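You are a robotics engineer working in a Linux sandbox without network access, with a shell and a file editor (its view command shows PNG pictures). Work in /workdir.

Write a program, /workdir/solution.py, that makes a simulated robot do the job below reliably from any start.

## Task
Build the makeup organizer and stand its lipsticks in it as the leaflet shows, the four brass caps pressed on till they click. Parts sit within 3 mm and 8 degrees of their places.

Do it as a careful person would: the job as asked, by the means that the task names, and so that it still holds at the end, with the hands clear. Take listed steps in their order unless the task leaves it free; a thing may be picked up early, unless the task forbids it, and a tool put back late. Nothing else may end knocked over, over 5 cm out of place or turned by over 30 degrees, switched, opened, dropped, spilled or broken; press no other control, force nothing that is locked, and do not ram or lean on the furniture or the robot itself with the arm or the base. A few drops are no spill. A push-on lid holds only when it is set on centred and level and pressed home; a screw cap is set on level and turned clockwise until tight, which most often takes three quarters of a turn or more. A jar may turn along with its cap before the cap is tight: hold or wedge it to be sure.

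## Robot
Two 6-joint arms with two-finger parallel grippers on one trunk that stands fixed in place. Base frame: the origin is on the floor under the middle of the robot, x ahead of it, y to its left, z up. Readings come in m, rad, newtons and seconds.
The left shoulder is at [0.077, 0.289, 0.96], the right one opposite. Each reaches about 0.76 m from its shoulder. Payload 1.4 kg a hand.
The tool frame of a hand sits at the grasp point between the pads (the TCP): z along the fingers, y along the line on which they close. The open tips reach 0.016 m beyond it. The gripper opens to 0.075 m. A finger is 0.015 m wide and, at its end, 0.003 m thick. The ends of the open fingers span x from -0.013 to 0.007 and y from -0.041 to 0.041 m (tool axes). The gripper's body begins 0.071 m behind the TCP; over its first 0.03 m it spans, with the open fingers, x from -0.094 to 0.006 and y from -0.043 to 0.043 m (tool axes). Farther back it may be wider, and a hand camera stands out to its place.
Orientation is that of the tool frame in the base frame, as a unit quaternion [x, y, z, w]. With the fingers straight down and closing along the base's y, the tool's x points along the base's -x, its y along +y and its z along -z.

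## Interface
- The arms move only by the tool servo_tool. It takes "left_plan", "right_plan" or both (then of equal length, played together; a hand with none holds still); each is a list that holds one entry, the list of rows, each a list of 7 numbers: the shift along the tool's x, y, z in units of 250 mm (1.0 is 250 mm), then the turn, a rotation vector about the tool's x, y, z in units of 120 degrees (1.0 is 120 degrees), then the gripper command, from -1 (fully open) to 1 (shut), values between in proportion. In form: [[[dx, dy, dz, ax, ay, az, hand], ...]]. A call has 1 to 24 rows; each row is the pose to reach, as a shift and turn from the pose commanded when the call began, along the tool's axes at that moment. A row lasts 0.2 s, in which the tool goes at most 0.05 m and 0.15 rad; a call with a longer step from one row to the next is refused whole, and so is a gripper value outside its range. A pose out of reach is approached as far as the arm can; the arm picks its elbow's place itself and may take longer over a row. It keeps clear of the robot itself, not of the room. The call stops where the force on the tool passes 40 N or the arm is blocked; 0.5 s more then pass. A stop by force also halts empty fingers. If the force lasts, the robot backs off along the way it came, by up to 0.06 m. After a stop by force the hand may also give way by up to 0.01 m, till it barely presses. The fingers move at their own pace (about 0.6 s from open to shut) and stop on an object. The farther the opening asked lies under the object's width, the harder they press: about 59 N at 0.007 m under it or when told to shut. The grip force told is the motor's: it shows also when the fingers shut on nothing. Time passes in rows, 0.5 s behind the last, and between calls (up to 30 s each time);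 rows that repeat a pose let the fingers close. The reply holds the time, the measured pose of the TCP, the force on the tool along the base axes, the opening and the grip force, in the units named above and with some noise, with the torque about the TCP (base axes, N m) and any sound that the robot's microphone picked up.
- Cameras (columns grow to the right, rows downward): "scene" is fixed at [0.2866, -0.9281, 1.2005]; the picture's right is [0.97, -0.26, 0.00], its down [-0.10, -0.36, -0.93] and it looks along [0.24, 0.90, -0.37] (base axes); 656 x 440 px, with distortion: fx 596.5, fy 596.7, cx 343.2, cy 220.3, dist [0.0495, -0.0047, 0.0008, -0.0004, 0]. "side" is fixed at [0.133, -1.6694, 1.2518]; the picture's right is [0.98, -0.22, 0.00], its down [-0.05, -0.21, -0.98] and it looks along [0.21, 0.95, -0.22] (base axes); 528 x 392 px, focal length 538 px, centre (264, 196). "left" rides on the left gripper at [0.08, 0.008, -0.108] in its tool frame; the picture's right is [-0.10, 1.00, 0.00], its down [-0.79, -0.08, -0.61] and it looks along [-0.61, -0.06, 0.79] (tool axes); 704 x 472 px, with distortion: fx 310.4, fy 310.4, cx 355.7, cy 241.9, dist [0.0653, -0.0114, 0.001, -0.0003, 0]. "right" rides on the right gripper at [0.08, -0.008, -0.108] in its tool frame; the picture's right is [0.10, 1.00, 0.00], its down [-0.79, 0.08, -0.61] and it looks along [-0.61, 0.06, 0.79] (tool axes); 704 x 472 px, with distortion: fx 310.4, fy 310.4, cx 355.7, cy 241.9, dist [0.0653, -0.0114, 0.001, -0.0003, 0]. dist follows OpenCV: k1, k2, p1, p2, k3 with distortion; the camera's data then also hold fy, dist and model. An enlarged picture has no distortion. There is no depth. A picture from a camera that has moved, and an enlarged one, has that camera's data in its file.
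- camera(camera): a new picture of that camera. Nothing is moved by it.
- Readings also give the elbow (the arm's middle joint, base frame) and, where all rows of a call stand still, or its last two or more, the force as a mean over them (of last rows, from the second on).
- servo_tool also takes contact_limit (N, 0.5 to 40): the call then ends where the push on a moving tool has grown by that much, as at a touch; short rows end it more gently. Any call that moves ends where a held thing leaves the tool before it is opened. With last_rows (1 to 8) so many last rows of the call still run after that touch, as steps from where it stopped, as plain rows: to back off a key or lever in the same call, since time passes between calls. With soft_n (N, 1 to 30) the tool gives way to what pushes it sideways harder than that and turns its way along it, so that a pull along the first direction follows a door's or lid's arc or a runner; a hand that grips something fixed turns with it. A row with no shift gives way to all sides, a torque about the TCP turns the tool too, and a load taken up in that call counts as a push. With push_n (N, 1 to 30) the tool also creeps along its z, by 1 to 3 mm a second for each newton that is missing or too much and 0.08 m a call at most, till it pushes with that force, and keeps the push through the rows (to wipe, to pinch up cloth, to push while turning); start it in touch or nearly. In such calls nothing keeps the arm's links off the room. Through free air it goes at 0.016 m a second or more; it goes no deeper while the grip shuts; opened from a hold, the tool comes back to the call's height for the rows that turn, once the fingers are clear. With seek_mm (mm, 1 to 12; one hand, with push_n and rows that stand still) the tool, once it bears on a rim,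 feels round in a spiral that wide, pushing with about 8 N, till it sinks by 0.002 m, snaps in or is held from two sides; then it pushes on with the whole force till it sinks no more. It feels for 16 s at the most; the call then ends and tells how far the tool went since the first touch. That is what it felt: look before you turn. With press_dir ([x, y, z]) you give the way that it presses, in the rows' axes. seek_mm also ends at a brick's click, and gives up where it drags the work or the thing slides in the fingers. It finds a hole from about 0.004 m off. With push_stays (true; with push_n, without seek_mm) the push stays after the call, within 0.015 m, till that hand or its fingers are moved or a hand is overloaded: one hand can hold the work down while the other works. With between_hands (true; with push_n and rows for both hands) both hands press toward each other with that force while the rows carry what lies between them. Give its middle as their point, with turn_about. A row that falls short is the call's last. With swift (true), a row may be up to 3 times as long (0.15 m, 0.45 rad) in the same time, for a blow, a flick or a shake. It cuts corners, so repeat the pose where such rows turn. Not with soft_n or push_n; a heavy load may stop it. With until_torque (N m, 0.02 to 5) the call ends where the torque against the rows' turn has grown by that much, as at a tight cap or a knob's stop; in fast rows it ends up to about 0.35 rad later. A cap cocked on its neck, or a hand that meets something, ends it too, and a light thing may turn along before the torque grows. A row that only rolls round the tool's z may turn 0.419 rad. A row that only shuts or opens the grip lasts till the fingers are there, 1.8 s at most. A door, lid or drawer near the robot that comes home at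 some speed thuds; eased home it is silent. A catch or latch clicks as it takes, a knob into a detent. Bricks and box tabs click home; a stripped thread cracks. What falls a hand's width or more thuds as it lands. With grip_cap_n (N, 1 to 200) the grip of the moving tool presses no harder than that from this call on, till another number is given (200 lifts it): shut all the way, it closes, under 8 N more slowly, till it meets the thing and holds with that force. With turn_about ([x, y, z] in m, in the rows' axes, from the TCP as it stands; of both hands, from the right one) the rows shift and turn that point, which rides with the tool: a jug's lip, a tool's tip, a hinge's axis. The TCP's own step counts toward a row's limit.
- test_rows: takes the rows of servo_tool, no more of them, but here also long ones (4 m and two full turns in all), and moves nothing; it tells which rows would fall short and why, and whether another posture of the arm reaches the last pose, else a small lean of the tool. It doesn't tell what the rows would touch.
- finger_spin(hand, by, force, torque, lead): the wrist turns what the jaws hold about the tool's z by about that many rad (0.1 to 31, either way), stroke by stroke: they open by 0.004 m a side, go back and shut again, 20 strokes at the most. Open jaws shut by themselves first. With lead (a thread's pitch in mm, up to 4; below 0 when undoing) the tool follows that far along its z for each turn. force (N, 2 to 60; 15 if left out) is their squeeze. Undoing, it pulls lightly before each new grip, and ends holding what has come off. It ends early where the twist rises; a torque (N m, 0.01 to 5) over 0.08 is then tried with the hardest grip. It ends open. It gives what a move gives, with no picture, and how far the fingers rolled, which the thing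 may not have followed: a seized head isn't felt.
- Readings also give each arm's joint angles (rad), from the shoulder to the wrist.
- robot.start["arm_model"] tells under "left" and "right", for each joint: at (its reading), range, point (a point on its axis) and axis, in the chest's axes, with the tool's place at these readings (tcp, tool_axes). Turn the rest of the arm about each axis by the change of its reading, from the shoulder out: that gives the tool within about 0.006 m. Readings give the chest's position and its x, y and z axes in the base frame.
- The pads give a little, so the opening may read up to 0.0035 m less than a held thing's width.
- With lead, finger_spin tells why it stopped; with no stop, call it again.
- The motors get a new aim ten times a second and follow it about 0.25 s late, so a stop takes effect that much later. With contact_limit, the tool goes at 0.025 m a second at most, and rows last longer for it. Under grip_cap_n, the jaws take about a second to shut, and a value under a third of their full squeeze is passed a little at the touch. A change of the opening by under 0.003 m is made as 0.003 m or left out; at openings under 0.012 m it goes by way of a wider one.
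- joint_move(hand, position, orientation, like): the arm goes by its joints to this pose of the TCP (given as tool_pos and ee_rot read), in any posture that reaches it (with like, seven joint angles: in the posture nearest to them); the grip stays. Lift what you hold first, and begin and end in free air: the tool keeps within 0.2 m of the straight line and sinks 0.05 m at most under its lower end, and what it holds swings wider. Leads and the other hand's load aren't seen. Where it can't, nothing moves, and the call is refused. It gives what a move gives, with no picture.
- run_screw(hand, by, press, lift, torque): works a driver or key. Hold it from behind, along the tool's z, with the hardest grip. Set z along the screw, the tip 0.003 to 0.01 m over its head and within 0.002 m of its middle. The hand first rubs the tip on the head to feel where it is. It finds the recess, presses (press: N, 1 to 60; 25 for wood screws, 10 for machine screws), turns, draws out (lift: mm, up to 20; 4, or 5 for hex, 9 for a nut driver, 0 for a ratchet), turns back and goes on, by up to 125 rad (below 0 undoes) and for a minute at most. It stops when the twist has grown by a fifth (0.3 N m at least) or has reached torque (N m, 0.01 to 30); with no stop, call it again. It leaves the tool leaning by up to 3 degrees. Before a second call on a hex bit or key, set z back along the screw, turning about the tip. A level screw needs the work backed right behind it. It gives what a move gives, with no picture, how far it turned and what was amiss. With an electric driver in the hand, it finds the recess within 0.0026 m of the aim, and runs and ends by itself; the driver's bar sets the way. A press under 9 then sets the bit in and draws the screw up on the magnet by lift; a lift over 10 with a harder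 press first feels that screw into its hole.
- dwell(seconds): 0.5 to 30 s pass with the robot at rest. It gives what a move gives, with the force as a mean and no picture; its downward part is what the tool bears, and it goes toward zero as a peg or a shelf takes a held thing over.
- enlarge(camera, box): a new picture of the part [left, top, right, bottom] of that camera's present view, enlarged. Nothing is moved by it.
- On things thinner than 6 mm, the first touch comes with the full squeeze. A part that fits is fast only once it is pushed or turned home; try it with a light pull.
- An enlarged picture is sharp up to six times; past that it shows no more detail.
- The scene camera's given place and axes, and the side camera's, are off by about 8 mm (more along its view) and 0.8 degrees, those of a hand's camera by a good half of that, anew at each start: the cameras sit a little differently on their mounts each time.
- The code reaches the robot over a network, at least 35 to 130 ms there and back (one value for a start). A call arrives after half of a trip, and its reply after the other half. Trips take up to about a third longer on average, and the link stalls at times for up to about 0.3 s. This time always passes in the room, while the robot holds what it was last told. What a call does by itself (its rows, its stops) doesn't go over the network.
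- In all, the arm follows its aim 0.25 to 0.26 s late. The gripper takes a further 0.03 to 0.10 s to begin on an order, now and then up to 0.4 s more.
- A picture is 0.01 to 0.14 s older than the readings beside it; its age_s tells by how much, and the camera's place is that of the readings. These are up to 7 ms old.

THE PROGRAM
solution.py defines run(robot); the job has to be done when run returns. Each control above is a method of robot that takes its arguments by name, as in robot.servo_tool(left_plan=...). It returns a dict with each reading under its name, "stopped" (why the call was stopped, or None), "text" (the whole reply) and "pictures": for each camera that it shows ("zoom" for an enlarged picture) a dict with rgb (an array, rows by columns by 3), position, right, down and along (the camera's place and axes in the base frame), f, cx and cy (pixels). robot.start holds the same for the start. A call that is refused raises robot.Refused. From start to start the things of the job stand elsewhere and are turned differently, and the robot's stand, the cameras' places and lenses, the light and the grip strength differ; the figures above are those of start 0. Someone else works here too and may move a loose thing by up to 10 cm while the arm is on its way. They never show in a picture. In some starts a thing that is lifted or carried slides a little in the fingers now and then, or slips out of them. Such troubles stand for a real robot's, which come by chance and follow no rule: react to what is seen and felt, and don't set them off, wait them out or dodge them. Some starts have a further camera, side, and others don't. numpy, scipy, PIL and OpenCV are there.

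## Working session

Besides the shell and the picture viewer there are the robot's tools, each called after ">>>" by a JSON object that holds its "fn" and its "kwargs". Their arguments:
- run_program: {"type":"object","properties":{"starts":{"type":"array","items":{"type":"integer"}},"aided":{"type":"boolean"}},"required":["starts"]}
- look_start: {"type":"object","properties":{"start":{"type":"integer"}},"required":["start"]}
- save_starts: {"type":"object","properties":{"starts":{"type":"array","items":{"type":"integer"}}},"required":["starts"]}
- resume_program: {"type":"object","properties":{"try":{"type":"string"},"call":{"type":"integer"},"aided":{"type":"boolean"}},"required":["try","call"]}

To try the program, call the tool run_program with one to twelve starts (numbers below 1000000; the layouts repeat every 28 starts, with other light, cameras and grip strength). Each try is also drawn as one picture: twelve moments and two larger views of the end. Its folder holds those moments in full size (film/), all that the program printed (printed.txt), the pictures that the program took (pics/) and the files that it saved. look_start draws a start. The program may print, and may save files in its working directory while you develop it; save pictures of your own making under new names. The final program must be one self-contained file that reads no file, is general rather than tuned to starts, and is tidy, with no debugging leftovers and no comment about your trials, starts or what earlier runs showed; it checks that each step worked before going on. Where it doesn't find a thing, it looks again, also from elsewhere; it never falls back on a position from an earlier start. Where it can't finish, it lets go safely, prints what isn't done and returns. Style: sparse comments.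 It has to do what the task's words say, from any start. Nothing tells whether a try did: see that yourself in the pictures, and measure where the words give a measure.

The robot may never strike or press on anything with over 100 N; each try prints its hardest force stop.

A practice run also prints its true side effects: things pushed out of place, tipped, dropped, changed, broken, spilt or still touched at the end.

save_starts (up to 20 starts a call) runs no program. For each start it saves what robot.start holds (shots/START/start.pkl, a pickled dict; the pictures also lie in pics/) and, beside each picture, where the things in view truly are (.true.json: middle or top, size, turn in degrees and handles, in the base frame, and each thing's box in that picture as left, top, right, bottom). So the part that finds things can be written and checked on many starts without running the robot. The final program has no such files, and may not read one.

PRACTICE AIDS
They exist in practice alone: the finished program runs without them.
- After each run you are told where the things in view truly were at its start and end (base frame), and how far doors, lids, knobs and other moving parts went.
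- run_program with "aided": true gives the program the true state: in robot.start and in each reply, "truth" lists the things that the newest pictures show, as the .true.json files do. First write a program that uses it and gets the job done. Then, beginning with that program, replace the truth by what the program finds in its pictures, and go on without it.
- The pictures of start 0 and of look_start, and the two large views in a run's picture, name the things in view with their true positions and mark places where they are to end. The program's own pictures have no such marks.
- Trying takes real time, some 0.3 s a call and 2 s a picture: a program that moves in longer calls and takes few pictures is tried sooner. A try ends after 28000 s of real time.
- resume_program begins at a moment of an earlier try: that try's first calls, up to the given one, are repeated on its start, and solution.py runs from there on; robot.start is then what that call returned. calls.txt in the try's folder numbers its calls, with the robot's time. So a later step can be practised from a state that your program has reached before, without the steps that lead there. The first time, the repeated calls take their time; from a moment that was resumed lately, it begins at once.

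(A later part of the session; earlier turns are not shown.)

```bash
cd /workdir; cat dev/src/e_scene.py
```

```text
# ---------------------------------------------------------------- the table and what is on it

ON_TABLE = np.array([1, 1, 0, 0, 0, 1])
IN_SLOT = (.4, 1, .2, .3, 1, .4)
LEANING = turn(EX * -30 * DEG)
HALF_TURNS = {BASE: spin(np.pi), DECK: spin(np.pi), DRAWER: mm(0, 15.2, 0) @ spin(np.pi)}
KNOB = np.array([[0, -58, 23], [4, -58, 23], [-4, -58, 23], [0, -58, 27]]) * MM
CELL = 5 * MM
GRID = np.stack(np.meshgrid(np.arange(.1, 1.05, CELL), np.arange(-1, 1, CELL), TABLE), -1)[:, :, 0]


def cells(P):
    return np.rint((P[..., :2] - GRID[0, 0, :2]) / CELL).clip(0, np.array(GRID.shape[1::-1]) - 1).astype(np.int32)


class Scene:
    def __init__(self, robot):
        self.robot, self.belief, self.arms, self.bodies = robot, Belief(), [], []
        self.arms = [Arm(self, name) for name in ('left', 'right')]
        self.fixed = [Camera(self.belief, None, picture_pose(picture), [10, 10, 18, .9, .9, .9], name, picture)
                      for name, picture in robot.start['pictures'].items() if name in ('scene', 'side')]
        self.base, self.deck = self.add('base', BASE), self.add('deck', DECK)
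        self.drawers = [self.add('drawer', DRAWER) for _ in range(2)]
        self.leaflet = self.add('leaflet', LEAFLET)
        self.racks = [self.add('wall rack', WALL_RACK), self.add('mirror rack', MIRROR_RACK)]
        self.walls = [self.add('wall', WALL, self.racks[0], x) for x in (0, 45, 90)]
        self.shorts = [self.add('short divider', SHORT, self.racks[0], x) for x in (130, 170)]
        self.long, self.mirror = self.add('long divider', LONG, self.racks[1], 0), self.add('mirror', MIRROR, self.racks[1], 40)
        self.cup = self.add('cup', CUP)
        self.lipsticks = [self.add(shape.colour + ' lipstick', shape) for shape in LIPSTICKS]
        self.caps = [self.add('cap', CAP) for _ in range(4)]
        self.bare, self.glimpses, self.seen, self.sounds = np.zeros(GRID.shape[:2], np.uint8), [], [], ''

    def add(self, name, shape, rack=None, x=0):
        body = Body(self.belief, name, shape)
        if rack:
            across = spin(-90 * DEG * (shape.high[0] > shape.high[1]))
            body.put(rack, mm(x, 0, 5) @ across, IN_SLOT, inv(across) @ mm(0, 0, 5))
            body.play = (1, 3, .3, .5, 5, 1), inv(across)
        self.bodies.append(body)
        return body

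    def family(self, body):
        return [body] + [b for child in self.bodies if child.parent is body for b in self.family(child)]

    def call(self, name, **arguments):
        reply = getattr(self.robot, name)(**arguments)
        self.sounds += str(reply.get('heard', ''))
        if 'left_tool_pos' in reply:
            for arm in self.arms:
                arm.read(reply)
        return reply

    def shoot(self, camera, points=None):
        """A picture; enlarged about the points, if any."""
        if points is None:
            picture = self.call('camera', camera=camera.name)['pictures'][camera.name]
        else:
            plain = camera.plain
            u, size = plain.project(apply(inv(camera.pose()), points)), np.array([plain.w, plain.h])
            half = size / 2 * np.clip(((np.ptp(u, axis=0) + 30) / size).max(), .3 if camera.parent else .18, 1)
            middle = ((u.max(0) + u.min(0)) / 2).clip(half, size - half)
            box = np.r_[middle - half, middle + half].round().astype(int).tolist()
            picture = self.call('enlarge', camera=camera.name, box=box)['pictures']['zoom']
        for arm in self.arms:
            if arm.camera is camera:
                arm.note(arm.ideal_ik(picture_pose(picture) @ inv(arm.mount))[0])
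        view = View(picture, camera)
        if len(camera.samples) < 4 and points is None:
            grid = np.stack(np.meshgrid(np.linspace(.36, .74, 30), np.linspace(-.5, .6, 60), TABLE), -1).reshape(-1, 3)
            grid = grid[~hidden(camera.pose()[:3, 3], grid, *self.blockers())]
            rgb = view.at(view.image * view.valid[..., None], view.project(apply(inv(camera.pose()), grid)))
            camera.samples.append(rgb[rgb.min(1) > 10])
            rgb = np.vstack(camera.samples)
            if len(rgb) > 30:
                blue = rgb[:, 2] / rgb[:, 0]
                camera.table_colour = np.median(rgb[blue > .93 * np.percentile(blue, 75)], axis=0)
        return view

    def blockers(self):
        others = [(b, b.shape, b.pose(), .7 * MM) for b in self.bodies if b.known] + [(None, PEDESTAL, I4, 5 * MM)]
        for arm in self.arms:
            others += [(arm.fingers, shape, T, MM) for shape, T in hand(arm.tool.pose(), arm.gap)]
        return others, np.vstack([arm.balls(arm.q) for arm in self.arms])

    def open_pixels(self, view):
        """Mask of the pixels that nothing known accounts for."""
        others, balls = self.blockers()
        eye = view.camera.pose()[:3, 3]
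        arms = [(BALL, pose(b)) for b in balls if np.linalg.norm(b - eye) > .2]
        return view.valid > view.cover([(shape, T) for _, shape, T, _ in others] + arms, 4)

    def guesses(self, view, body, free, rest):
        """Poses on the table at which the body and what it carries would fill a patch of their colours."""
        family, back = self.family(body), inv(view.camera.pose())
        places = [rest @ inv(body.pose()) @ b.pose() for b in family]
        inner = [apply(T, b.shape.inner[:12 + 48 // len(family)]) for b, T in zip(family, places)]
        hull = np.vstack([apply(T, b.shape.bulk) for b, T in zip(family, places)])
        hull = hull[ConvexHull(hull).vertices]
        hull, centre, size = hull[thin(len(hull), 24)], np.vstack(inner).mean(0), np.linalg.norm(np.vstack(inner).std(0))
        likes = [view.like(b.shape.colour) * free for b in family]
        fills = [(like - .8 * view.like('table') - .3) * free for like in likes]
        around = np.max(likes, axis=0) / min(len(family), 2) + (1 - view.like('table')) * free * (.8 if body.shape is CAP else .1)
        turns = rest is not I4 or len(body.shape.boxes) > 0
        count, Z = 6000 // len(family) if turns else 600, np.zeros((0, 3))
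        for like, points in zip(likes, inner):
            u = np.argwhere(cv2.blur(like, (3, 3)) > .6)[:, ::-1]
            if len(u):
                yaw = RANDOM.uniform(-np.pi, np.pi, count) * turns
                point = points[RANDOM.integers(len(points), size=count)]
                P = view.ground(u[RANDOM.integers(len(u), size=count)], TABLE + point[:, 2:])
                Z = np.r_[Z, np.c_[(P - np.einsum('nij,nj->ni', spin(yaw)[:, :3, :3], point - centre))[:, :2], yaw]]
        rose = spin(np.arange(16) * 22.5 * DEG)[:, :2, 0]

        def placed(Z):
            return pose(np.c_[Z[:, :2], np.full(len(Z), TABLE)]) @ spin(Z[:, 2]) @ pose(-centre * [1, 1, 0])

        def best(Z, margin, most):
            Z = Z[(Z[:, 0] > .2) & (Z[:, 0] < .9) & (abs(Z[:, 1]) < .85)]
            T, kept = back @ placed(Z), []
            rim = view.project(apply(T, hull))
            rim = np.take_along_axis(rim, (rim @ rose.T).argmax(1)[..., None], 1)
            rim = np.concatenate([rim + margin * rose, (rim + np.roll(rim, 1, 1)) / 2 + margin * unit(rose + np.roll(rose, 1, 0))], 1)
            values = np.hstack([view.at(fill, view.project(apply(T, points))) for fill, points in zip(fills, inner)])
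            score = values.mean(1) / np.maximum((values != 0).mean(1), .6) / .7 - view.at(around, rim).mean(1)
            while len(kept) < most and score.max(initial=0) > .05:
                z = Z[score.argmax()]
                kept.append([*z, score.max()])
                score[(np.linalg.norm(Z[:, :2] - z[:2], axis=1) < size) & (abs(wrap(Z[:, 2] - z[2])) < 40 * DEG)] = -9
            return np.reshape(kept, (-1, 4))

        Z = best(Z, 5, 10)
        for share in (.2, .1, .04):
            noise = RANDOM.normal(size=(120, 1, 3)) * share * [size, size, turns] * (np.arange(120) > 0)[:, None, None]
            Z = best((Z[:, :3] + noise).reshape(-1, 3), 3, 8)
        return [(z[3], T @ rest) for z, T in zip(Z, placed(Z)) if z[3] > max(.3, .7 * Z[0, 3])]

    def find(self, view, body, rests=(I4,)):
        """Looks for a body anywhere on the table."""
        family = self.family(body)
        before, saved, results = (body.parent, body.known), self.belief.save(), []
        for b in family:
            b.known = False
        free = self.open_pixels(view)
        guesses = [(*guess, rest) for rest in rests for guess in self.guesses(view, body, free, rest)]
        for b in family:
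            b.known = True
        for score, T, rest in sorted(guesses, key=lambda g: -g[0])[:4]:
            self.belief.restore(saved)
            body.put(None, T, [100, 100, .2, .1, .1, 60 * bool(len(body.shape.boxes))], inv(rest))
            fit = Fit(view, family, self.blockers)
            found = fit.run(.58, 8) and fit.evidence > min(body.shape.radius * (700 if len(body.shape.boxes) else 400) + 2, 45)
            log('   guess', body.name, round(score, 2), T[:2, 3], round(heading(T) / DEG), found, round(fit.quality, 2), fit.count, round(fit.evidence))
            if found:
                results.append((fit.evidence * score, self.belief.save()))
        self.belief.restore(max(results, key=lambda r: r[0])[1] if results else saved)
        if results:
            body.sense, body.credit = 0, 1
            self.check_sense(view, body)
        else:
            body.parent = before[0]
            for b in family:
                b.known = before[1]
        return bool(results)

    def check_sense(self, view, body):
        """Weighs a body's pose against the one turned half round, which looks much the same."""
        if body.shape not in HALF_TURNS or body.sense > 60:
            return
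        saved, evidence = self.belief.save(), []
        for T in (I4, HALF_TURNS[body.shape]):
            body.shift(T)
            body.blur(ON_TABLE)
            fit = Fit(view, [body], self.blockers)
            fit.run()
            knob = view.project(apply(inv(view.camera.pose()) @ body.pose(), KNOB))
            shows = body.shape is DRAWER and ~body.shape.hides(apply(inv(body.pose()), view.camera.pose()[:3, 3]), KNOB - EY * 4 * MM)
            evidence.append(fit.evidence + 10 * (view.at((view.like('gold') - .4 * view.like('pink') - .4 * view.like('table')) * view.valid, knob) * shows).sum())
            self.belief.restore(saved)
        body.sense += evidence[0] - evidence[1]
        log('   sense', body.name, np.round(evidence), round(body.sense))
        if body.sense < 0:
            body.shift(HALF_TURNS[body.shape])
            body.blur(ON_TABLE)
            body.sense *= -1

    def refit(self, view, body, quality):
        """Fits a body that may have moved; True if it then matches clearly better."""
        saved, results = self.belief.save(), []
        for _ in range(3):
            body.blur(*body.play)
            fit = Fit(view, [b for b in self.family(body) if b.known], self.blockers)
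            if fit.run(max(.42, quality + .08)):
                results.append((fit.evidence, self.belief.save()))
            self.belief.restore(saved)
            if fit.quality > .62:
                break
        if results:
            self.belief.restore(max(results, key=lambda r: r[0])[1])
        return bool(results)

    def gone(self, view, body):
        """Whether something else shows where the body should be."""
        X = apply(body.pose(), body.shape.inner[:60])
        others, balls = self.blockers()
        X = X[~hidden(view.camera.pose()[:3, 3], X, [o for o in others if o[0] not in self.family(body)], balls)]
        u = view.project(apply(inv(view.camera.pose()), X))
        others = ('table', 'wood', 'white') if body.shape in LIPSTICKS + [CUP] else ('table',)
        return view.at(np.max([view.like(colour) for colour in others], 0) * view.valid, u).sum() > 14 + 4 * len(others[1:])

    def look(self, camera, points=None):
        """Takes a picture and fits what is known to it. Gives the view and the bodies that were confirmed."""
        view = self.shoot(camera, points)
        self.seen = self.digest(view)
        return view, self.seen

    def digest(self, view):
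        camera = view.camera
        for arm in self.arms:
            if arm.camera is camera and arm.aligned < 2 and arm.gap > .074:
                arm.aligned += bool(Fit(view, [arm.fingers], lambda: ([], np.zeros((0, 3)))).run(.6))
                log('  fingers', arm.aligned, twist(inv(arm.mount) @ camera.local) / np.repeat([MM, DEG], 3))
        C = np.array([apply(inv(camera.pose()) @ b.pose(), b.shape.centre) for b in self.bodies])
        shown = [b for b, c, u in zip(self.bodies, C, view.project(C)) if b.known and c[2] > 0 and b is not self.leaflet
                 and (abs(u - [view.w / 2, view.h / 2]) < np.array([view.w, view.h]) / 2 + b.shape.radius / c[2] * view.f).all()]
        saved, fit = self.belief.save(), Fit(view, shown, self.blockers)
        if not shown or not fit.run(0):
            return []
        log('  look', camera.name, ' '.join('%s %.2f/%d' % (b.name[:8], q, n) for b, q, n in zip(shown, fit.qualities, fit.amounts) if n))
        quality, amount = dict(zip(shown, fit.qualities)), dict(zip(shown, fit.amounts))
        for body in shown:
            family = [b for b in self.family(body) if b in shown]
            quality[body] = max(quality[body], sum(quality[b] * amount[b] for b in family) / (sum(amount[b] for b in family) + 1e-9))
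        seen = [b for b in shown if quality[b] > .5 and amount[b] > 6]
        missed = [b for b in shown if quality[b] <= .5 and amount[b] > 10]
        if missed:
            self.belief.restore(saved)
            if seen and not Fit(view, seen, self.blockers).run():
                seen = []
        for body in missed if camera.parent else ():
            if body.known and body.play and amount[body] > 16 and self.refit(view, body, quality[body]):
                seen.append(body)
                log('   refit', body.name)
            elif self.gone(view, body):
                body.credit -= body.parent is None
                log('   missed', body.name, body.credit)
                if body.credit <= 0 and body.parent is None:
                    for b in self.family(body):
                        b.known = False
            elif quality[body] > .36 and amount[body] > 40 and Fit(view, [body], self.blockers).run(.36):
                seen.append(body)
                log('   faint', body.name)
        for body in seen:
            body.credit = min(body.credit + 1, 2)
            self.check_sense(view, body)
        for a, b in itertools.permutations(self.caps, 2):
            if a.known and b.parent is None and np.linalg.norm(a.pose()[:3, 3] - b.pose()[:3, 3]) < .011:
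                b.known = False
        return seen

    def scan(self, camera):
        """Looks, and searches the picture for whatever is missing."""
        view = self.look(camera)[0]
        for body in self.bodies:
            if not body.known and body.parent is None and body is not self.leaflet:
                self.find(view, body)
        if not self.leaflet.known:
            self.glimpses.append((view, inv(camera.pose()), self.open_pixels(view) * (view.like('paper') - view.like('table') - .15)))
        if camera.parent:
            self.bare |= view.at(view.like('table') * view.valid, view.project(apply(inv(camera.pose()), GRID))) > .6
        view.maps = {}
        return view

    def find_leaflet(self):
        """The pose at which the leaflet covers its print, and no more, in all pictures so far."""
        x, z = (a.ravel() for a in np.meshgrid(np.linspace(-.22, .22, 12), np.linspace(-.02, .3, 9)))
        points, inside = apply(LEANING, np.c_[x, 0 * x, z]), (abs(x) < .2) & (z > 0)
        points[:, 2] = points[:, 2].clip(0)
        Z = RANDOM.uniform([.55, -.35, -130 * DEG], [.92, .5, -50 * DEG], (3000, 3))
        for size in (.03, .015, .006, 0):
            T = pose(np.c_[Z[:, :2], np.full(len(Z), TABLE + .005)]) @ spin(Z[:, 2])
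            score = sum(view.at(chart, view.project(apply(back @ T, points))) @ (2. * inside - 1)
                        for view, back, chart in self.glimpses)
            best = np.argsort(-score)[:12]
            Z = np.vstack([Z[best], (Z[best] + RANDOM.normal(size=(50, 12, 3)) * size * [1, 1, 4]).reshape(-1, 3)])
        log('leaflet', Z[0], score.max())
        # The outline then settles on the edges between the sheet and whatever is not white.
        Z, points = Z[:1], apply(LEANING, np.c_[x, 0 * x, z].clip([-.2, 0, 0], [.2, 0, .3])[~inside])
        outward = apply(LEANING, np.c_[np.sign(x) * (abs(x) > .2), 0 * x, -1. * (z < 0)][~inside])
        for size in (.03, .02, .01, .005, .003):
            Z = np.vstack([Z, (Z + RANDOM.normal(size=(600 // len(Z), len(Z), 3)) * size * [.5, 1, 3]).reshape(-1, 3)])
            T = pose(np.c_[Z[:, :2], np.full(len(Z), TABLE + .005)]) @ spin(Z[:, 2])
            score = sum(np.sign(d) * view.at(view.image[..., 0] * (chart != 0), view.project(apply(back @ T, points - outward * d))).sum(1)
                        for view, back, chart in self.glimpses for d in (-.012, -.005, .005, .012))
            Z = Z[np.argsort(-score)[:10]]
        self.leaflet.put(None, T[score.argmax()] @ LEANING, 0)
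        self.leaflet.known, self.glimpses = True, []
        log('leaflet', Z[0], score.max())

    def table_mask(self):
        count, labels, sizes, _ = cv2.connectedComponentsWithStats(cv2.morphologyEx(self.bare, cv2.MORPH_OPEN, np.ones((5, 5))))
        mask = np.zeros_like(self.bare)
        if count > 1:
            inside = np.argwhere(labels == 1 + sizes[1:, cv2.CC_STAT_AREA].argmax())[:, ::-1]
            cv2.fillConvexPoly(mask, cv2.convexHull(inside.astype(np.int32)), 1)
        return cv2.erode(mask, np.ones((7, 7))) > 0
```

```bash
cd /workdir; sed -n 1,330p dev/src/f_plan.py
```

```text
# ---------------------------------------------------------------- grasps, routes and places to set things down

PAD = np.array([-1, 0, 8]) * MM
TILTS = (-40, -28, -15, 0, 10, 20, 28, 35, 42, 47, 51, 54, 57, 61, 65, 70, 75)
SKEWS = np.array([(a * side, lean) for a in range(0, 57, 8) for side in (1, -1) for lean in (0, 9.5, -9.5)][3:]) * DEG
SITES = np.reshape(np.meshgrid(np.arange(.4, .57, .02), np.arange(-.18, .25, .02), np.arange(0, 360, 10) * DEG), (3, -1)).T
HAULS = np.array([[spin(min(k / 3, 1) * angle * DEG) @ mm(0, max(k / 3 - 1, 0) * shift, 0)
                   for angle in range(-48, 49, 12) for shift in range(-150, 151, 25)] for k in range(7)])
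RUNWAY = Shape('table', [(-100, 100, -205, -65, 0, 100)], pitch=50.)
WORKSPACE = np.vstack([RUNWAY.hull, BASE.hull * [1.2, 1.4, 1]])
BULGES = np.array([(-44, 0, -166), (80, 0, -115)]) * MM
ROOM = 15 * MM


def distances(moving, things, cap):
    """Least distance, up to cap, of each thing from the moving shapes at each of their poses."""
    centres, radii = np.array([apply(T, A.centre) for A, T in moving]), np.array([[A.radius] for A, _ in moving])
    D = np.full((len(things), centres.shape[1]), cap)
    for row, (_, B, TB) in zip(D, things):
        back = inv(TB)
        for (A, TA), near in zip(moving, B.outside(apply(back, centres)) < radii + cap):
            near = np.flatnonzero(near)
            if len(near):
                T, margin = back @ TA[near], (A is PALM) * (-.6 if B is TABLETOP else 3) * MM
                for P, Q, T in ((A, B, T), (B, A, inv(T))):
                    X = (T[:, :3].reshape(-1, 4) @ np.c_[P.cloud, np.ones(len(P.cloud))].T).reshape(len(T), 3, -1)
                    rough = np.maximum(abs(X - Q.centre[:, None]) - (Q.high - Q.centre)[:, None], 0)
                    rough = np.einsum('ijk,ijk->ik', rough, rough)
                    i, j = np.nonzero(rough < cap ** 2)
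                    np.minimum.at(row, near[i], np.maximum(Q.distance(X[i, :, j]), np.sqrt(rough[i, j])) - margin)
    return D


class Grips:
    """Tool poses on a part: a row for each way to hold it, a column for each turn under which the part looks the same.

    A pinch gives x, y, the height of the fingertips, the bearing of the tool's tilt, the width and a cost.
    """

    def __init__(self, shape, turns, squeeze, weight, pinches):
        x, y, z, yaw, width, cost, tilt = np.transpose([(*pinch, tilt) for pinch in pinches for tilt in TILTS])
        z = z + 8 * (abs(np.cos(tilt * DEG)) + abs(np.sin(tilt * DEG)))
        T, width = tool_pose(np.c_[x, y, z] * MM, yaw, tilt) @ pose(-PAD), width * MM
        free = distances(hand(T, width + 8 * MM), [(None, shape, I4)], 3 * MM)[0] > 1.5 * MM
        self.T, self.width = spin(np.arange(turns) * 2 * np.pi / turns) @ T[free, None], width[free]
        self.cost = (cost + ((tilt - 12) / 42) ** 2)[free]
        self.opening, self.release = np.minimum(self.width + 17 * MM, OPEN), np.maximum(self.width + 8 * MM, 12.5 * MM)
        self.squeeze, self.weight, self.rise = squeeze, weight, (shape.high[2] - z[free] * MM).clip(0, .02) + .03


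def both_ways(x, y, z, yaw, width, cost):
    return [(x, y, z, yaw + half, width, cost) for half in (0, 180)]


GRIPS = {
    BASE: Grips(BASE, 1, 200, 0, [p for x in (0, -40, 40, -75, 75) for p in both_ways(x, 60.25, 19, 0, 6.5, abs(x) / 60)]),
    WALL: Grips(WALL, 2, 200, .35, [(0, y, 36, 90, 8, abs(y) / 80) for y in (0, -20, 20, -36)]),
    DECK: Grips(DECK, 1, 200, 2.3, [p for pinch in (
        (.55, -14, 12, 90, 6.9, 0), (-24, 15.45, 12, 0, 4.1, .2), (-24, -43.45, 12, 0, 4.1, .8), (-60, 15.45, 12, 0, 4.1, 2),
        (-84.55, -14, 12, 90, 6.9, 2.5), (0, 46, 10.5, 0, 16.2, 1), (55, 46, 10.5, 0, 16.2, 2.5), (-55, 46, 10.5, 0, 16.2, 2.5),
        (-70, 15.45, 14, 0, 4.1, 3))
        for p in both_ways(*pinch)]),
    CAP: Grips(CAP, 24, 200, .1, [(0, 0, 3, 0, 14, 0), (-2, 0, 5.7, 0, 14, 3)]),
    DRAWER: Grips(DRAWER, 1, 200, .7, [p for s in (1, -1) for p in both_ways(43.6 * s, -26, 28, 90, 2.8, .2)
                                      + both_ways(24 * s, -45.1, 28, 0, 2.8, .2) + both_ways(43.6 * s, 8, 28, 90, 2.8, .3)]
                  + both_ways(0, 60.3, 28, 0, 2.8, .3)),
    LONG: Grips(LONG, 2, 200, .1, [(x, 0, 23, 0, 3, abs(x) / 80) for x in (0, -28, 28)]),
    SHORT: Grips(SHORT, 2, 200, .05, [(0, y, 24, 90, 3, 0) for y in (-15, 15)]),
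    CUP: Grips(CUP, 24, 18, .6, [(0, 0, 53, 0, 50, 0), (-4, 0, 59, 0, 50, 3)]),
    MIRROR: Grips(MIRROR, 1, 200, 1.2, [p for x in (0, -25, 25, -48, 48) for p in both_ways(x, 0, 90, 0, 5, abs(x) / 60)]),
}
GRIPS.update({shape: Grips(shape, 24, 25, .25, [(0, 0, 58, 0, 20, 0), (-5, 0, 60, 0, 20, 4)]) for shape in LIPSTICKS})
KNOB_PUSH = Grips(DRAWER, 1, 30, 0, [(0, -78, 12, 90 + a, 0, abs(np.sin(a * DEG))) for a in range(0, 360, 30)])
KNOB_PUSH.T[:, 0, 1, 3] += distances(hand(KNOB_PUSH.T[:, 0], 0 * KNOB_PUSH.width), [(None, DRAWER, I4)], .02)[0]
KNOB_PUSH.release = KNOB_PUSH.width


class Seat:
    """Where a part is to end, and its play there. It goes in against the z of the axes: it may catch from the mouth on,
    and is let go short of the end. The way lists its offsets as it comes. All in mm and degrees."""

    def __init__(self, parent, T, mouth=0, play=(30, 30, .2, .2, .2, 30), short=0, clear=0, axes=I4, way=None):
        self.parent, self.T, self.mouth, self.play, self.short, self.axes = parent, T, mouth * MM, play, short * MM, axes
        way = pose(np.array(way or [(0, 0, max(mouth, clear) + 16), (0, 0, short)]) * MM)
        self.way = np.concatenate([between(a, b, [0, .5]) for a, b in zip(way, way[1:])] + [way[-1:]])

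    def pose(self):
        return (self.parent.pose() if self.parent else I4) @ self.T

    def poses(self):
        return pose(self.way[:, :3, 3] @ self.pose()[:3, :3].T) @ self.pose()


class Move:
    """A planned move. T is the tool in the part's frame as the fingers begin to close, G once they hold it."""

    def __init__(self, arm, body, row, T, G, opening, seat=None, in_way=()):
        self.arm, self.body, self.row, self.T, self.G, self.opening = arm, body, row, T, G, opening
        self.seat, self.in_way, self.grips, self.G_put = seat, in_way, GRIPS[body.shape], G
        self.origin, self.returns = None, 0

    def holding(self):
        width = self.grips.width[self.row]
        return max(width - 4.5 * MM, .6 * MM) < self.arm.gap < width + 3 * MM

    def ground(self):
        """The patches of the table over which the hand and the part come low."""
        way = self.seat.poses()
        patches = [np.vstack([apply(T, shape.hull) for shape, T in hand(tool, OPEN)])
                   for tool in (self.body.pose() @ self.T, *way[[0, -1]] @ self.G_put)]
        patches = [P[P[:, 2] < TABLE + .11] for P in patches + [apply(way, self.body.shape.hull).reshape(-1, 3)]]
        return [P for P in patches if len(P)]


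class Planner(Scene):
    def __init__(self, robot):
        super().__init__(robot)
        base, deck = self.base, self.deck
        self.steps = [self.walls, [deck], self.caps, self.drawers, [self.long], self.shorts, [self.cup, self.mirror], self.lipsticks]
        self.seats = dict(zip(sum(self.steps, []), [
            *(Seat(base, mm(x, 0, 8), 6, (.5, .5, 1.5, 1.5, 4, .5), clear=24) for x in GROOVES),
            Seat(base, mm(0, 0, 64), 16, (.5, .5, .4, .3, .3, .3)),
            *(Seat(base, mm(x, y, 72), 8, (.3, .3, .3, .5, .5, 30)) for x, y in RODS),
            *(Seat(base, mm(x, -5.4, 15.2), 122, (1, 10, .5, 1, .5, 1.5), 56, axes=turn(EX * 90 * DEG),
                   way=[(0, -140, 14), (0, -128, 0), (0, -56, 0)]) for x in (50, -50)),
            Seat(deck, mm(-42, -14, 8), 22, (.3, .3, .3, 1, .3, .3)),
            *(Seat(deck, mm(-42 + x, -14, 8), 34, (.3, .3, .3, .5, 1, 5)) for x in (14.4, -14.4)),
            Seat(deck, mm(58, -12, 8), 9.6, (.5, .5, .3, .5, .5, 30)), Seat(deck, mm(0, 46, 8), 16, (.5, .3, .3, 1.5, .3, .3)),
            *(Seat(deck, mm(-42 + x, -28.4, 8), 34, (4, 4, .2, .3, .3, 30), way=[(0, -28, 56), (0, 0, 46), (0, 0, 0)])
              for x in (-28.9, 0, 28.9))]))
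        self.reserved, self.future, self.jobs, self.workloads = [], [], [], np.full(len(SITES) + 1, np.nan)
        self.rack_home, self.failed, self.ignored, self.done = I4, [], [], set()

    def obstacles(self, arm=None, skip=()):
        things = [(b, b.shape, b.pose()) for b in self.bodies if b.known and b not in (*skip, *self.ignored)]
        for other in self.arms if arm else ():
            if other is not arm:
                things += [(other, shape, T) for shape, T in other.solids(other.q, other.gap)]
        things += [(None, SHOULDER, pose(other.shoulder)) for other in self.arms]
        return things + self.future + [(None, PEDESTAL, I4), ('table', TABLETOP, I4)]

    def movable(self, body):
        """Whether a thing in the way can be set aside."""
        return body in self.caps + self.lipsticks + self.drawers + [self.cup] and body.parent is None

    def effort(self, arm, T, exact=False):
        """Joint angles for the tool poses, and a cost that grows toward the arm's limits."""
        pieces = np.array_split(T.reshape(-1, 4, 4), T.size // 200000 + 1)
        q, room = (np.concatenate(x) for x in zip(*(arm.solve(piece, 2 * exact) for piece in pieces)))
        q, room = q.reshape(*T.shape[:-2], 6), room.reshape(T.shape[:-2])
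        room = np.minimum(room, 6 * (PEDESTAL.outside(apply(T, BULGES)).min(-1) - .04))
        return q, np.where(room > 0, .1 / (abs(room) + .04), np.inf)

    def holds(self, body):
        """Tool poses on the body before and after closing, openings and costs, by grasp and variant.

        The plates in the mirror's rack face the robot, where a wrist can't line up with them. The fingers close askew
        on these, which turns the rack and leans the plate in its slot.
        """
        grips = GRIPS[body.shape]
        if body.parent is not self.racks[1]:
            return grips.T, grips.T, np.outer(grips.opening, np.ones(grips.T.shape[1])), grips.cost[:, None] / 2
        G, (angle, lean) = np.repeat(grips.T, len(SKEWS), 1), np.tile(SKEWS, (grips.T.shape[1], 1)).T
        upright, pinch = inv(body.pose()) @ level(body.pose()), pose(apply(G, PAD) * EX)
        T = upright @ pinch @ spin(angle) @ inv(pinch) @ turn(np.outer(lean, EX)) @ G
        opening = grips.opening[:, None] + .03 * abs(np.tan(angle)) + 2 * abs(apply(T, PAD)[..., 1])
        cost = grips.cost[:, None] / 2 + abs(angle) + 2 * abs(lean)
        return T, G, np.minimum(opening, OPEN), np.where(opening < OPEN + 6 * MM, cost, np.inf)

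    def conflicts(self, D, things, near):
        """Cost of each column of distances, and the things that are in the way."""
        hit = D < np.array([[1.2 * MM if t[0] in near else 12 * MM if t[0] in (self.leaflet, None) else 5 * MM] for t in things])
        price = np.array([[2.5 if self.movable(t[0]) else np.inf] for t in things])
        tight = np.array([[t[0] in self.lipsticks + self.walls] for t in things]) * (1 - D / (5 * MM)).clip(0) * 2
        return np.where(hit, price, .5 * (1 - D / ROOM) ** 3 + tight).sum(0), [[t[0] for t, h in zip(things, c) if h] for c in hit.T]

    def unseen(self, point, eyes, body):
        """From which of the eyes something other than the body hides the point."""
        return hidden(point, eyes, [(b, b.shape, b.pose(), 0) for b in self.bodies if b.known and b is not body], np.zeros((0, 3)))

    def assess(self, arm, body, seat=None, grips=None):
        """For each grasp, the cost of taking the body where it is, or of bringing it to the seat, and what is in the way."""
        grips = grips or GRIPS[body.shape]
        if seat:
            way, T, gaps, cost = seat.poses(), grips.T, np.outer(grips.release, np.ones(grips.T.shape[1])), grips.cost[:, None] / 2
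        else:
            way, (T, G, gaps, cost) = lifted(body.pose(), [.03, .015, 0]), self.holds(body)
        cost = cost + np.array([[self.failed.count((arm, body, row))] for row in range(len(T))])
        T = way[:, None, None] @ T
        q, effort = self.effort(arm, np.concatenate([T, [lifted(T[-1], grips.rise[:, None])]]), True)
        cost = cost + effort.max(0)
        things = self.obstacles(None, self.family(body) if seat else [body])
        near = self.family(self.base) + self.family(body.parent or body) * (not seat) + ['table']
        order, found, in_way = np.argsort(cost), np.full_like(cost, np.inf), {}
        for batch in np.split(order[:, :40], [2, 6, 16], 1):
            i, j = np.nonzero(np.take_along_axis(cost, batch, 1) < found.min(1, keepdims=True) - .4)
            j = batch[i, j]
            if not len(i):
                break
            D = distances(arm.solids(q[:, i, j].reshape(-1, 6), np.tile(gaps[i, j], len(q))), things, ROOM)
            D = D.reshape(len(things), len(q), -1).min(1)
            if seat:
                mouth = apply(seat.pose() @ seat.axes, EZ * (seat.mouth + 3 * MM))
                cost[i, j] += 2.5 * self.unseen(mouth, (T[-1, i, j] @ arm.mount)[:, :3, 3] + mouth - way[-1, :3, 3], body)
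                part = distances([(body.shape, way)], things, ROOM).min(1, keepdims=True)
                D = np.minimum(D, np.where([[t[0] in near] for t in things], ROOM, part))
            elif body.parent is self.racks[1]:
                swing, rack = level(T[-1, i, j] @ inv(G[i, j])) @ inv(level(way[-1])), self.family(body.parent)
                swept = distances([(b.shape, swing @ b.pose()) for b in rack if b.known], things, ROOM) + 3 * MM
                closed = distances(hand(inv(swing) @ T[-1, i, j], grips.width[i]), things, ROOM)
                D = np.minimum(D, np.where([[t[0] in rack] for t in things], closed, np.where([[t[0] == 'table'] for t in things], ROOM, swept)))
            extra, hits = self.conflicts(D, things, near)
            found[i, j] = cost[i, j] + extra
            in_way.update(zip(zip(i, j), hits))
        return found, in_way

    def free_ground(self, body, patches=(), lanes=()):
        """Distance of each cell of the table from its edge and the patches, and from that and the movable things too."""
        taken = np.array([~self.table_mask()] * 2, np.uint8)
        outlines = [(self.movable(b), apply(b.pose(), b.shape.hull)) for b in self.bodies if b.known and b not in self.family(body)]
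        for soft, P in outlines + [(False, P) for P in patches] + [(True, P) for P in lanes]:
            for layer in taken[int(soft):]:
                cv2.fillConvexPoly(layer, cv2.convexHull(cells(P)), 1)
        return [(cv2.distanceTransform(1 - layer, cv2.DIST_L2, 5) - 1) * CELL for layer in taken]

    def elbow_room(self, maps, shape, T):
        """The least value of each map under the shape at each pose."""
        ground = np.linspace(shape.low, shape.high, int(shape.radius / .012) + 2)
        least = np.full((len(maps), *T.shape[:-2]), np.inf)
        for x in ground[:, 0]:
            u = cells(apply(T, np.array([(x, y, shape.centre[2]) for y in ground[:, 1]])))
            least = np.minimum(least, [chart[u[..., 1], u[..., 0]].min(-1) for chart in maps])
        return least

    def parks(self, body):
        """Poses at which the body could be set down, and their costs."""
        grips = GRIPS[body.shape]
        yaws = np.arange(0, 360, 30) * DEG if grips.T.shape[1] < 3 else [0]
        x, y, yaw = np.reshape(np.meshgrid(np.arange(.3, .69, .025), np.arange(-.65, .7, .025), yaws), (3, -1))
        T = pose(np.c_[x, y, np.full(len(x), TABLE)]) @ spin(yaw)
        patches = self.reserved + [apply(self.base.pose(), WORKSPACE)]
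        patches += [apply(b.pose(), b.shape.hull * [1.3, 20, 1]) for b in [self.mirror] if b.parent is self.racks[1]]
        lanes = []
        for b in self.bodies:
            if b.known and b is not body and b in self.seats and b.parent is None:
                p = b.pose()[:3, 3]
                out = (p - self.arms[int(p[1] < 0)].shoulder) * [1, 1, 0]
                lanes.append(np.array([p, p - unit(out) * np.clip(np.linalg.norm(out) - .42, 0, .2)]))
        hard, soft = self.elbow_room(self.free_ground(body, patches, lanes), body.shape, T)
        cost = np.where(hard > .012, 2.5 * (soft < .012) + (1 - np.minimum(soft / .07, 1)) ** 2 * 1.5, np.inf)
        cost += np.linalg.norm(T[:, :3, 3] - body.pose()[:3, 3], axis=1) + RANDOM.uniform(0, .1, len(T))
        order = np.argsort(cost)[:np.isfinite(cost).sum()]
        order = order[np.sort(np.unique(np.c_[x // .05, y // .05, yaw][order], axis=0, return_index=True)[1])][:900]
        return T[order], cost[order]

    def plan(self, body, aside=False):
        """The next move of the body toward its seat, by way of the table if need be; or one that sets it aside."""
        grips, seat = GRIPS[body.shape], self.seats[body]
        take = [self.assess(arm, body) for arm in self.arms]
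        put = [self.assess(arm, body, seat) for arm in self.arms]
        if body is self.long and body.parent is self.mirror.parent is self.racks[1]:
            outlook = np.tile(self.mirror_outlook(), 2)
            take = [(cost + outlook, in_way) for cost, in_way in take]
        first, last = (np.array([cost.min(1) for cost, _ in table]) for table in (take, put))
        best = np.inf if aside else (first + last).min()
        if best > 4.5 and body.shape not in PLATES:
            places, price = self.parks(body)
            lowest = np.min([apply(T, shape.hull)[..., 2].min(-1) for shape, T in hand(grips.T[:, 0], grips.opening)], 0)
            C = np.array([self.effort(arm, places[:, None, None] @ grips.T)[1].min(2) for arm in self.arms]).swapaxes(0, 1)
            C, exact, onward = C + np.where(lowest > -.3 * MM, grips.cost / 2, np.inf), {}, np.minimum(last, 4) if aside else last
            for _ in range(12 * bool(len(places))):
                ahead, left = onward, np.full(len(places), np.inf)
                for _ in range(3):
                    left = np.minimum(left, (C + ahead).min((1, 2)) + price + 2)
                    ahead = (C + left[:, None, None]).min(0)
                totals = (C + first).min((1, 2)) + left
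                k = totals.argmin()
                if totals[k] >= best or k in exact:
                    break
                park = Seat(None, places[k], clear=14)
                exact[k] = park, [self.assess(arm, body, park) for arm in self.arms]
                refined = np.array([cost.min(1) for cost, _ in exact[k][1]])
                alike = (abs(places - places[k]).max((1, 2)) < .03) & [m not in exact for m in range(len(places))]
                C[alike], C[k] = np.maximum(C[alike], np.minimum(refined, C[alike] + 1)), refined
            for k in exact:
                if (C[k] + first).min() + left[k] < best:
                    (seat, put), best, last = exact[k], (C[k] + first).min() + left[k], C[k]
        if not np.isfinite(best):
            raise Trouble(f'no way to move the {body.name}')
        a, row = np.unravel_index((first + last).argmin(), first.shape)
        i, j = take[a][0][row].argmin(), put[a][0][row].argmin()
        move = Move(self.arms[a], body, row, *(x[row, i] for x in self.holds(body)[:3]), seat, take[a][1][row, i] + put[a][1][row, j])
        move.G_put = grips.T[row, j]
        log('plan', body.name, self.arms[a].name, 'row', row, 'tilt %.0f' % (np.arccos(-grips.T[row, 0, 2, 2]) / DEG), 'skew %.0f %.0f' % tuple(twist(move.T @ inv(move.G))[[5, 3]] / DEG), 'cost %.1f %.1f %.1f' % (first[a, row], last[a, row], best), 'seat' if seat.parent else 'park %s %.0f' % (seat.T[:2, 3], heading(seat.T) / DEG), [b.name for b in move.in_way])
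        return move

    def mirror_outlook(self):
        """For each skew with which the long divider may be taken, a guess at the cost of then fitting the mirror."""
        mirror, pivot, angles = self.mirror, level(self.long.pose()), np.unique(SKEWS[:, 0])
        T, _, _, cost = self.holds(mirror)
        T = (pivot @ spin(angles) @ inv(pivot) @ mirror.pose())[:, None, None] @ T
        costs = [(self.effort(arm, T)[1] + cost).min(2) + self.assess(arm, mirror, self.seats[mirror])[0].min(1) for arm in self.arms]
        return np.interp(SKEWS[:, 0], angles, np.min(costs, (0, 2)).clip(0, 10))

    def in_base(self, body):
        seat = self.seats[body]
        return seat.T if seat.parent is self.base else self.seats[self.deck].T @ seat.T

    def list_jobs(self, urgent):
        """For each seat and arm: the tool's ways to the seat in the base's frame, what it costs to get the part so,
        the tool's poses in getting it, and the cost of a way round by a regrasp or another move of the base."""
        built, away = [(None, BASE, I4)], self.family(self.base)
        for step in self.steps:
            left, away = [b for b in step if b not in self.done], away + step
            takes = {b: self.takes(b, away) for b in left if b.known and b not in self.family(self.base)}
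            jobs = [(b, GRIPS[b.shape], self.in_base(b) @ self.seats[b].way[[0, -1]]) for b in left]
            jobs += [(b, KNOB_PUSH, self.in_base(b) @ pose([[0, -.07, 0], [0, 0, 0]])) for b in left if b.shape is DRAWER]
            for body, grips, way in jobs:
                T = way[:, None, None] @ grips.T[:, ::1 + grips.T.shape[1] // 12]
                gaps = np.broadcast_to(grips.release[:, None], T.shape[:3]).ravel()
                free = distances(hand(T.reshape(-1, 4, 4), gaps), built, 3 * MM).min(0).reshape(T.shape[:3]).min(0) > 1.5 * MM
                detour = 50 if body in urgent else 20 if body.parent is self.racks[0] else 9 if body.parent else 5 if body is self.deck else 2.5
                for k, arm in enumerate(self.arms):
                    cost, tools = np.zeros(len(free)), np.zeros((0, 4, 4))
                    if body in takes and grips is not KNOB_PUSH:
                        cost = np.min([takes[b][k].min(1) for b in takes if b.shape is body.shape], 0)
                        tools = self.best_holds(body, takes[body][k:k + 1]) if detour > 5 else tools
                    i, j = np.nonzero(free)
```

```bash
cd /workdir; sed -n 331,560p dev/src/f_plan.py
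```

```text
                    pick = np.argsort(cost[i] + RANDOM.uniform(0, 6, len(i)))[:200]
                    pick = np.r_[pick[:40], thin(len(i), 40)]
                    yield arm, T[:, i[pick], j[pick]], cost[i[pick]], grips.cost[i[pick]] / 2, tools, detour
            built += [(None, b.shape, self.in_base(b)) for b in step if b.shape is not CAP]

    def workload(self, B):
        """For each pose of the base, the cost of bringing the parts to their seats."""
        costs, organizer = [], [(None, BASE, I4), (None, DECK, self.seats[self.deck].T)]
        for arm, T, take, hold, tools, detour in self.jobs:
            take = take + 50 * self.barred(tools, organizer, B)[:, None] if len(tools) else take
            put = self.effort(arm, B[:, None, None] @ T)[1].max(1) * 2 + hold
            costs.append((put + np.minimum(take, detour)).min(1, initial=25 + detour))
        return np.minimum(costs[::2], costs[1::2]).sum(0) + 50 * (.455 - B[:, 0, 3]).clip(0)

    def plan_site(self, bother, urgent):
        """A better place for the base and the move that drags it there by one of its parts, if there is one."""
        if urgent or not self.jobs:
            self.jobs, self.workloads[:] = list(self.list_jobs(urgent)), np.nan
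        base, now = self.base, level(self.base.pose())
        shift = np.r_[[[0, 0, 0]], SITES - [*now[:2, 3], heading(now)]]
        shift[:, 2] = wrap(shift[:, 2])
        sites = np.flatnonzero(abs(shift[:, 2]) < 100 * DEG)
        shift = shift[sites] * np.linspace(0, 1, 7)[:, None, None]
        paths = pose(shift * [1, 1, 0]) @ now @ spin(shift[..., 2])
        room = self.elbow_room(self.free_ground(base)[:1], BASE, paths)[0]
        free = (room.min(0) >= min(room[0, 0], 3 * MM)) & (room[-1] > 4 * MM) | (sites == 0)
        paths, shift, sites = paths[:, free], shift[-1, free], sites[free]
        cost = (1 - np.minimum(room[-1, free] / .05, 1)) ** 2 * 2 + (sites > 0) * bother + abs(shift) @ [4, 4, 1]
        swept = {}
        for body in self.bodies:
            if body.known and body not in self.family(base) + [self.deck]:
                P = apply(body.pose(), body.shape.hull if self.movable(body) else body.shape.cloud)
                in_runway = RUNWAY.outside(apply(inv(paths[-1]), P)).min(1) < (.04 if body is self.leaflet else 6 * MM)
                in_runway &= not self.done.issuperset(self.drawers)
                swept[body] = self.movable(body) & (BASE.outside(apply(inv(paths), P[thin(len(P), 40)])).min((0, 2)) < 8 * MM)
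                cost += (in_runway | swept[body]) * (1.2 if self.movable(body) else 25)
        for body in [b for b in self.bodies if b.known and self.movable(b) and b.pose()[0, 3] > .55 and self.ease(b) > 15]:
            tools = self.best_holds(body, self.takes(body, self.family(base) + self.family(self.racks[1]) + self.walls))
            if len(tools):
                cost += 100 * self.barred(tools, [(None, BASE, I4)], paths[-1]) + 15 * self.barred(tools, [(None, DECK, mm(0, 0, 64))], paths[-1])
        self.workloads[0] = np.nan
        new = np.isnan(self.workloads[sites]) & ((cost < cost.min() + 25) | (sites == 0))
        self.workloads[sites[new]] = self.workload(paths[-1, new])
        cost += np.nan_to_num(self.workloads[sites], nan=np.inf)
        best, choice, order = cost[0], None, np.argsort(cost)[:150]
        for part in [b for b in self.family(base) if b.shape in (BASE, WALL, DECK) and b.known]:
            T, G, opening, _ = self.holds(part)
            for arm in self.arms:
                first, in_way = self.assess(arm, part)
                tools = (paths[2::2, order] @ inv(now) @ part.pose())[:, :, None, None] @ T
                totals = cost[order, None, None] + (self.effort(arm, tools)[1].max(0) + first) / 2
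                for flat in np.argsort(totals.ravel())[:30]:
                    k, i, j = np.unravel_index(flat, totals.shape)
                    if totals[k, i, j] >= best:
                        break
                    path, things = paths[:, order[k]], self.obstacles(None, self.family(base))
                    q, effort = self.effort(arm, path @ inv(now) @ part.pose() @ T[i, j], True)
                    D = distances(arm.solids(q, opening[i, j]), things, ROOM).min(1, keepdims=True)
                    extra, hit = self.conflicts(D, things, ['table'])
                    if totals[k, i, j] + extra[0] / 2 < best and np.isfinite(effort).all():
                        best = totals[k, i, j] + extra[0] / 2
                        choice = Move(arm, part, i, T[i, j], G[i, j], opening[i, j], Seat(None, path[-1] @ inv(now) @ part.pose()),
                                      [b for b in swept if swept[b][order[k]]] + in_way[i, j] + hit[0]), path
        log('site: stay %.1f best %.1f ideal %.1f' % (cost[0], best, cost[order[0]]), *([choice[0].arm.name, choice[0].body.name, choice[1][-1, :2, 3], round(heading(choice[1][-1]) / DEG), [b.name for b in choice[0].in_way]] if choice else []))
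        return choice

    def ease(self, body):
        """The least cost of taking the body; for a plate, with a grasp that also brings it to its seat."""
        costs = [self.assess(arm, body)[0].min(1) for arm in self.arms]
        if body.shape in PLATES:
            costs = [cost + self.assess(arm, body, self.seats[body])[0].min(1) if cost.min() < np.inf else cost
                     for arm, cost in zip(self.arms, costs)]
        return np.min(costs)

    def takes(self, body, ignored):
        """The costs of the arms' grasps of the body, were the ignored things not there."""
        self.ignored = ignored
        costs = np.array([self.assess(arm, body)[0] for arm in self.arms])
        self.ignored = []
        return costs

    def best_holds(self, body, costs):
        """The tool's poses in the few grasps that cost least."""
        _, i, j = np.unravel_index(np.argsort(costs.ravel())[:min((costs < 15).sum(), 4)], costs.shape)
        return body.pose() @ self.holds(body)[0][i, j]

    def barred(self, tools, parts, places):
        """Whether the parts, standing at each of the places, are in the way of all the tool poses."""
        T = (inv(places)[:, None] @ tools).reshape(-1, 4, 4)
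        return (distances(hand(T, .035), parts, 8 * MM).min(0).reshape(len(places), -1) < 6 * MM).all(1)

    def prospects(self, wanted, places):
        """A quick guess at the cost of taking the wanted thing, with the mirror's rack at each of the places."""
        rack = self.racks[1]
        family = [b for b in self.family(rack) if b.known]
        parts = [(b, b.shape, inv(rack.pose()) @ b.pose()) for b in family if b is not wanted]
        if wanted not in family:
            tools = self.best_holds(wanted, self.takes(wanted, family))
            return np.where(self.barred(tools, parts, places) if len(tools) else np.ones(len(places)), np.inf, 2)
        T, G, opening, cost = self.holds(wanted)
        i, j = np.nonzero(abs(heading(T @ inv(G))) < 4 * DEG)
        T = inv(rack.pose()) @ wanted.pose() @ T[i, j]
        free = distances(hand(T, opening[i, j]), parts + [(None, TABLETOP, inv(rack.pose()))], 3 * MM).min(0) > 1.2 * MM
        i, j, tools = i[free], j[free], places[:, None] @ T[free]
        cost = cost[i, j] + np.min([self.effort(arm, tools)[1] + self.assess(arm, wanted, self.seats[wanted])[0].min(1)[i] for arm in self.arms], 0)
        best = np.arange(len(places))[:, None], np.argsort(cost)[:, :5]
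        things = [t for t in self.obstacles(None, family)[:-1] if not self.movable(t[0])]
        clear = distances(hand(tools[best].reshape(-1, 4, 4), .02), things, 8 * MM).min(0) > 5 * MM
        return np.where(clear.reshape(len(places), -1), cost[best], np.inf).min(1, initial=np.inf)

    def plan_rack(self, wanted):
        """The move that drags the mirror's rack by the mirror to where the wanted thing is easier to take, if any.

        The rack is turned and then pushed square to the mirror, since that would slide along its slot.
        """
        rack, mirror, saved = self.racks[1], self.mirror, self.belief.save()
        family, (T, G, opening, _) = [b for b in self.family(rack) if b.known], self.holds(mirror)
        things, now, options = self.obstacles(None, family), rack.pose(), []
        ground = self.free_ground(rack, [apply(self.base.pose(), RUNWAY.hull)] * (self.drawers[0] not in self.done))[:1]
        for arm in self.arms:
            first, in_way = self.assess(arm, mirror)
            for i, j in zip(*np.unravel_index(np.argsort(first.ravel())[:min(np.isfinite(first).sum(), 60)], first.shape)):
                held = level(mirror.pose() @ T[i, j] @ inv(G[i, j]))
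                paths = held @ HAULS @ inv(level(mirror.pose())) @ now
                tools = held @ HAULS @ inv(held) @ mirror.pose() @ T[i, j]
                change = twist(inv(now) @ paths[-1])
                cost = (first[i, j] + self.effort(arm, tools[2::2])[1].max(0)) / 2 + abs(change) @ [8, 8, 0, 0, 0, .5]
                cost[self.elbow_room(ground, MIRROR_RACK, paths[-1])[0] < 0] += 3
                keys = np.rint(change / [.015, .015, 1, 1, 1, 8 * DEG]) @ [1, 1e2, 0, 0, 0, 1e4]
                options += [(cost[k], keys[k], arm, i, j, paths[:, k], tools[:, k], in_way[i, j]) for k in np.flatnonzero(cost < np.inf)]
        places = {option[1]: option[5][-1] for option in options}
        guesses = dict(zip(places, self.prospects(wanted, np.array(list(places.values()))))) if places else {}
        best, choice, needs = min(self.ease(wanted) - 1, 40), None, {}
        for cost, key, arm, i, j, path, tools, in_way in sorted(options, key=lambda option: option[0] + guesses[option[1]])[:1500]:
            if cost + guesses[key] >= best or len(needs) > 8:
                break
            if cost + needs.get(key, 0) >= best:
                continue
            q, effort = self.effort(arm, tools, True)
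            swept = distances([(b.shape, path @ inv(now) @ b.pose()) for b in family], things, ROOM).min(1, keepdims=True) + 2 * MM
            swept[-1] = ROOM
            D = np.minimum(swept, distances(arm.solids(q, 0 * q[:, 0]), things, ROOM).min(1, keepdims=True))
            extra, hit = self.conflicts(D, things, ['table'])
            cost += extra[0]
            if cost + guesses[key] < best and effort.max() < np.inf and wanted not in in_way + hit[0]:
                if key not in needs:
                    rack.put(None, path[-1], 0)
                    needs[key] = self.ease(wanted)
                    self.belief.restore(saved)
                if cost + needs[key] < best:
                    goal = Seat(None, path[-1] @ inv(now) @ mirror.pose())
                    best, choice = cost + needs[key], (Move(arm, mirror, i, T[i, j], G[i, j], opening[i, j], goal, in_way + hit[0]), path)
        log('rack for', wanted.name, 'now %.1f best %.1f tried %d of %d/%d' % (self.ease(wanted), best, len(needs), np.isfinite(list(guesses.values())).sum(), len(places)), *([choice[0].arm.name, twist(inv(now) @ choice[1][-1])[[0, 1, 5]] / [MM, MM, DEG], 'skew %.0f' % (heading(inv(now) @ choice[1][0]) / DEG), [b.name for b in choice[0].in_way]] if choice else []))
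        return choice

    def shut_in(self, site):
        """The loose things that can be taken now, but no longer once the organizer stands at the site."""
        def takeable(body):
            return min(self.assess(arm, body)[0].min() for arm in self.arms) < 12

        found, saved = [], self.belief.save()
        for body in [b for b in self.bodies if b.known and self.movable(b) and b.pose()[0, 3] > site[0, 3] - .1]:
            self.base.put(None, site, 0)
            parts = [self.deck] + [self.cup, self.mirror] * (body.shape in LIPSTICKS)
            self.future = [(self.base, b.shape, site @ self.in_base(b)) for b in parts]
            later = takeable(body)
            self.future = []
            self.belief.restore(saved)
            if not later and takeable(body):
                found.append(body)
        return found

    def viewpoints(self, body):
        """Arms and tool poses that show the body's place from different sides."""
        point, things = apply(body.pose(), body.shape.centre), self.obstacles()
        T = tool_pose(point, *np.reshape(np.meshgrid(np.arange(0, 360, 20), (8, 22, 36, 50, 62)), (2, -1)))
        T = np.concatenate([T @ mm(0, 0, -back) for back in (125, 175)])
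        eyes, costs = (T @ self.arms[0].mount)[:, :3, 3], []
        for arm in self.arms:
            q, effort = self.effort(arm, T, True)
            costs.append(np.where(distances(arm.solids(q, OPEN), things, .03).min(0) > .02, effort, np.inf))
        costs = np.array(costs) + 4 * self.unseen(point + EZ * body.shape.high[2] * .3, eyes, body)
        while np.isfinite(costs.min()):
            a, k = np.unravel_index(costs.argmin(), costs.shape)
            yield self.arms[a], T[k]
            costs[:, unit(eyes - point) @ unit(eyes[k] - point) > np.cos(25 * DEG)] = np.inf

    def route(self, arm, goal):
        """Joint angles by which the arm gets to the goal, keeping as clear as the two ends allow."""
        things, gap = self.obstacles(arm, self.family(arm.held) if arm.held else ()), max(arm.gap, arm.opening)
        ends = np.array([arm.q, goal])
        tools = arm.chain(ends)[6]

        def clearance(q):
            return distances(arm.solids(q, gap, arm.held), things, 25 * MM)

        def raised(T, height, lean=0.):
            out = unit((T[:3, 3] - arm.shoulder) * [1, 1, 0])
            T = pose(T[:3, 3] + EZ * height) @ turn(np.cross(out, EZ) * lean) @ pose(R=T[:3, :3])
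            return arm.solve(T, 1)[0].clip(LOW + [0, .05, .3, .05, .3, .05], HIGH - [0, .05, .45, .05, .3, .05])

        def options():
            yield []
            for h in (.025, .05, .08, .12, .17):
                yield [raised(T, top + h - T[2, 3]) for T in tools]
            for h, lean in itertools.product((.1, .16, .22, .28), (0, .35)):
                yield [raised(tools[0], .05), *(raised(T, top + h - T[2, 3], lean) for T in tools), raised(tools[1], .05)]
            for _ in range(50):
                yield [raised(pose(RANDOM.normal(size=3) * size) @ T, h, RANDOM.normal() * size * 6) for T, size, h in
                       zip(tools[[0, 0, 1, 1]], (.015, .06, .06, .015), (.04, .16, .16, .04))]

        at_ends, top, best = clearance(ends), tools[:, 2, 3].max(), (-np.inf, None)
        for via in options():
            via = np.array([arm.q, *via, goal])
            travel = np.r_[0, np.cumsum(np.linalg.norm(np.diff(via, axis=0) * [.5, .4, .4, .25, .25, .12], axis=1))]
            s = np.linspace(0, travel[-1], int(travel[-1] / .014) + 3)
            needed = np.minimum(np.minimum(at_ends[:, :1] + .08 * s, at_ends[:, 1:] + .08 * s[::-1]) - 1.5 * MM, 20 * MM)
            q = np.column_stack([np.interp(s, travel, x) for x in via.T])
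            best = max(best, ((clearance(q) - needed).min(), via[1:]), key=lambda option: option[0])
            if best[0] >= 0:
                break
        if best[0] < -6 * MM:
            raise Trouble(f'no free route for the {arm.name} arm')
        return best[1]
```

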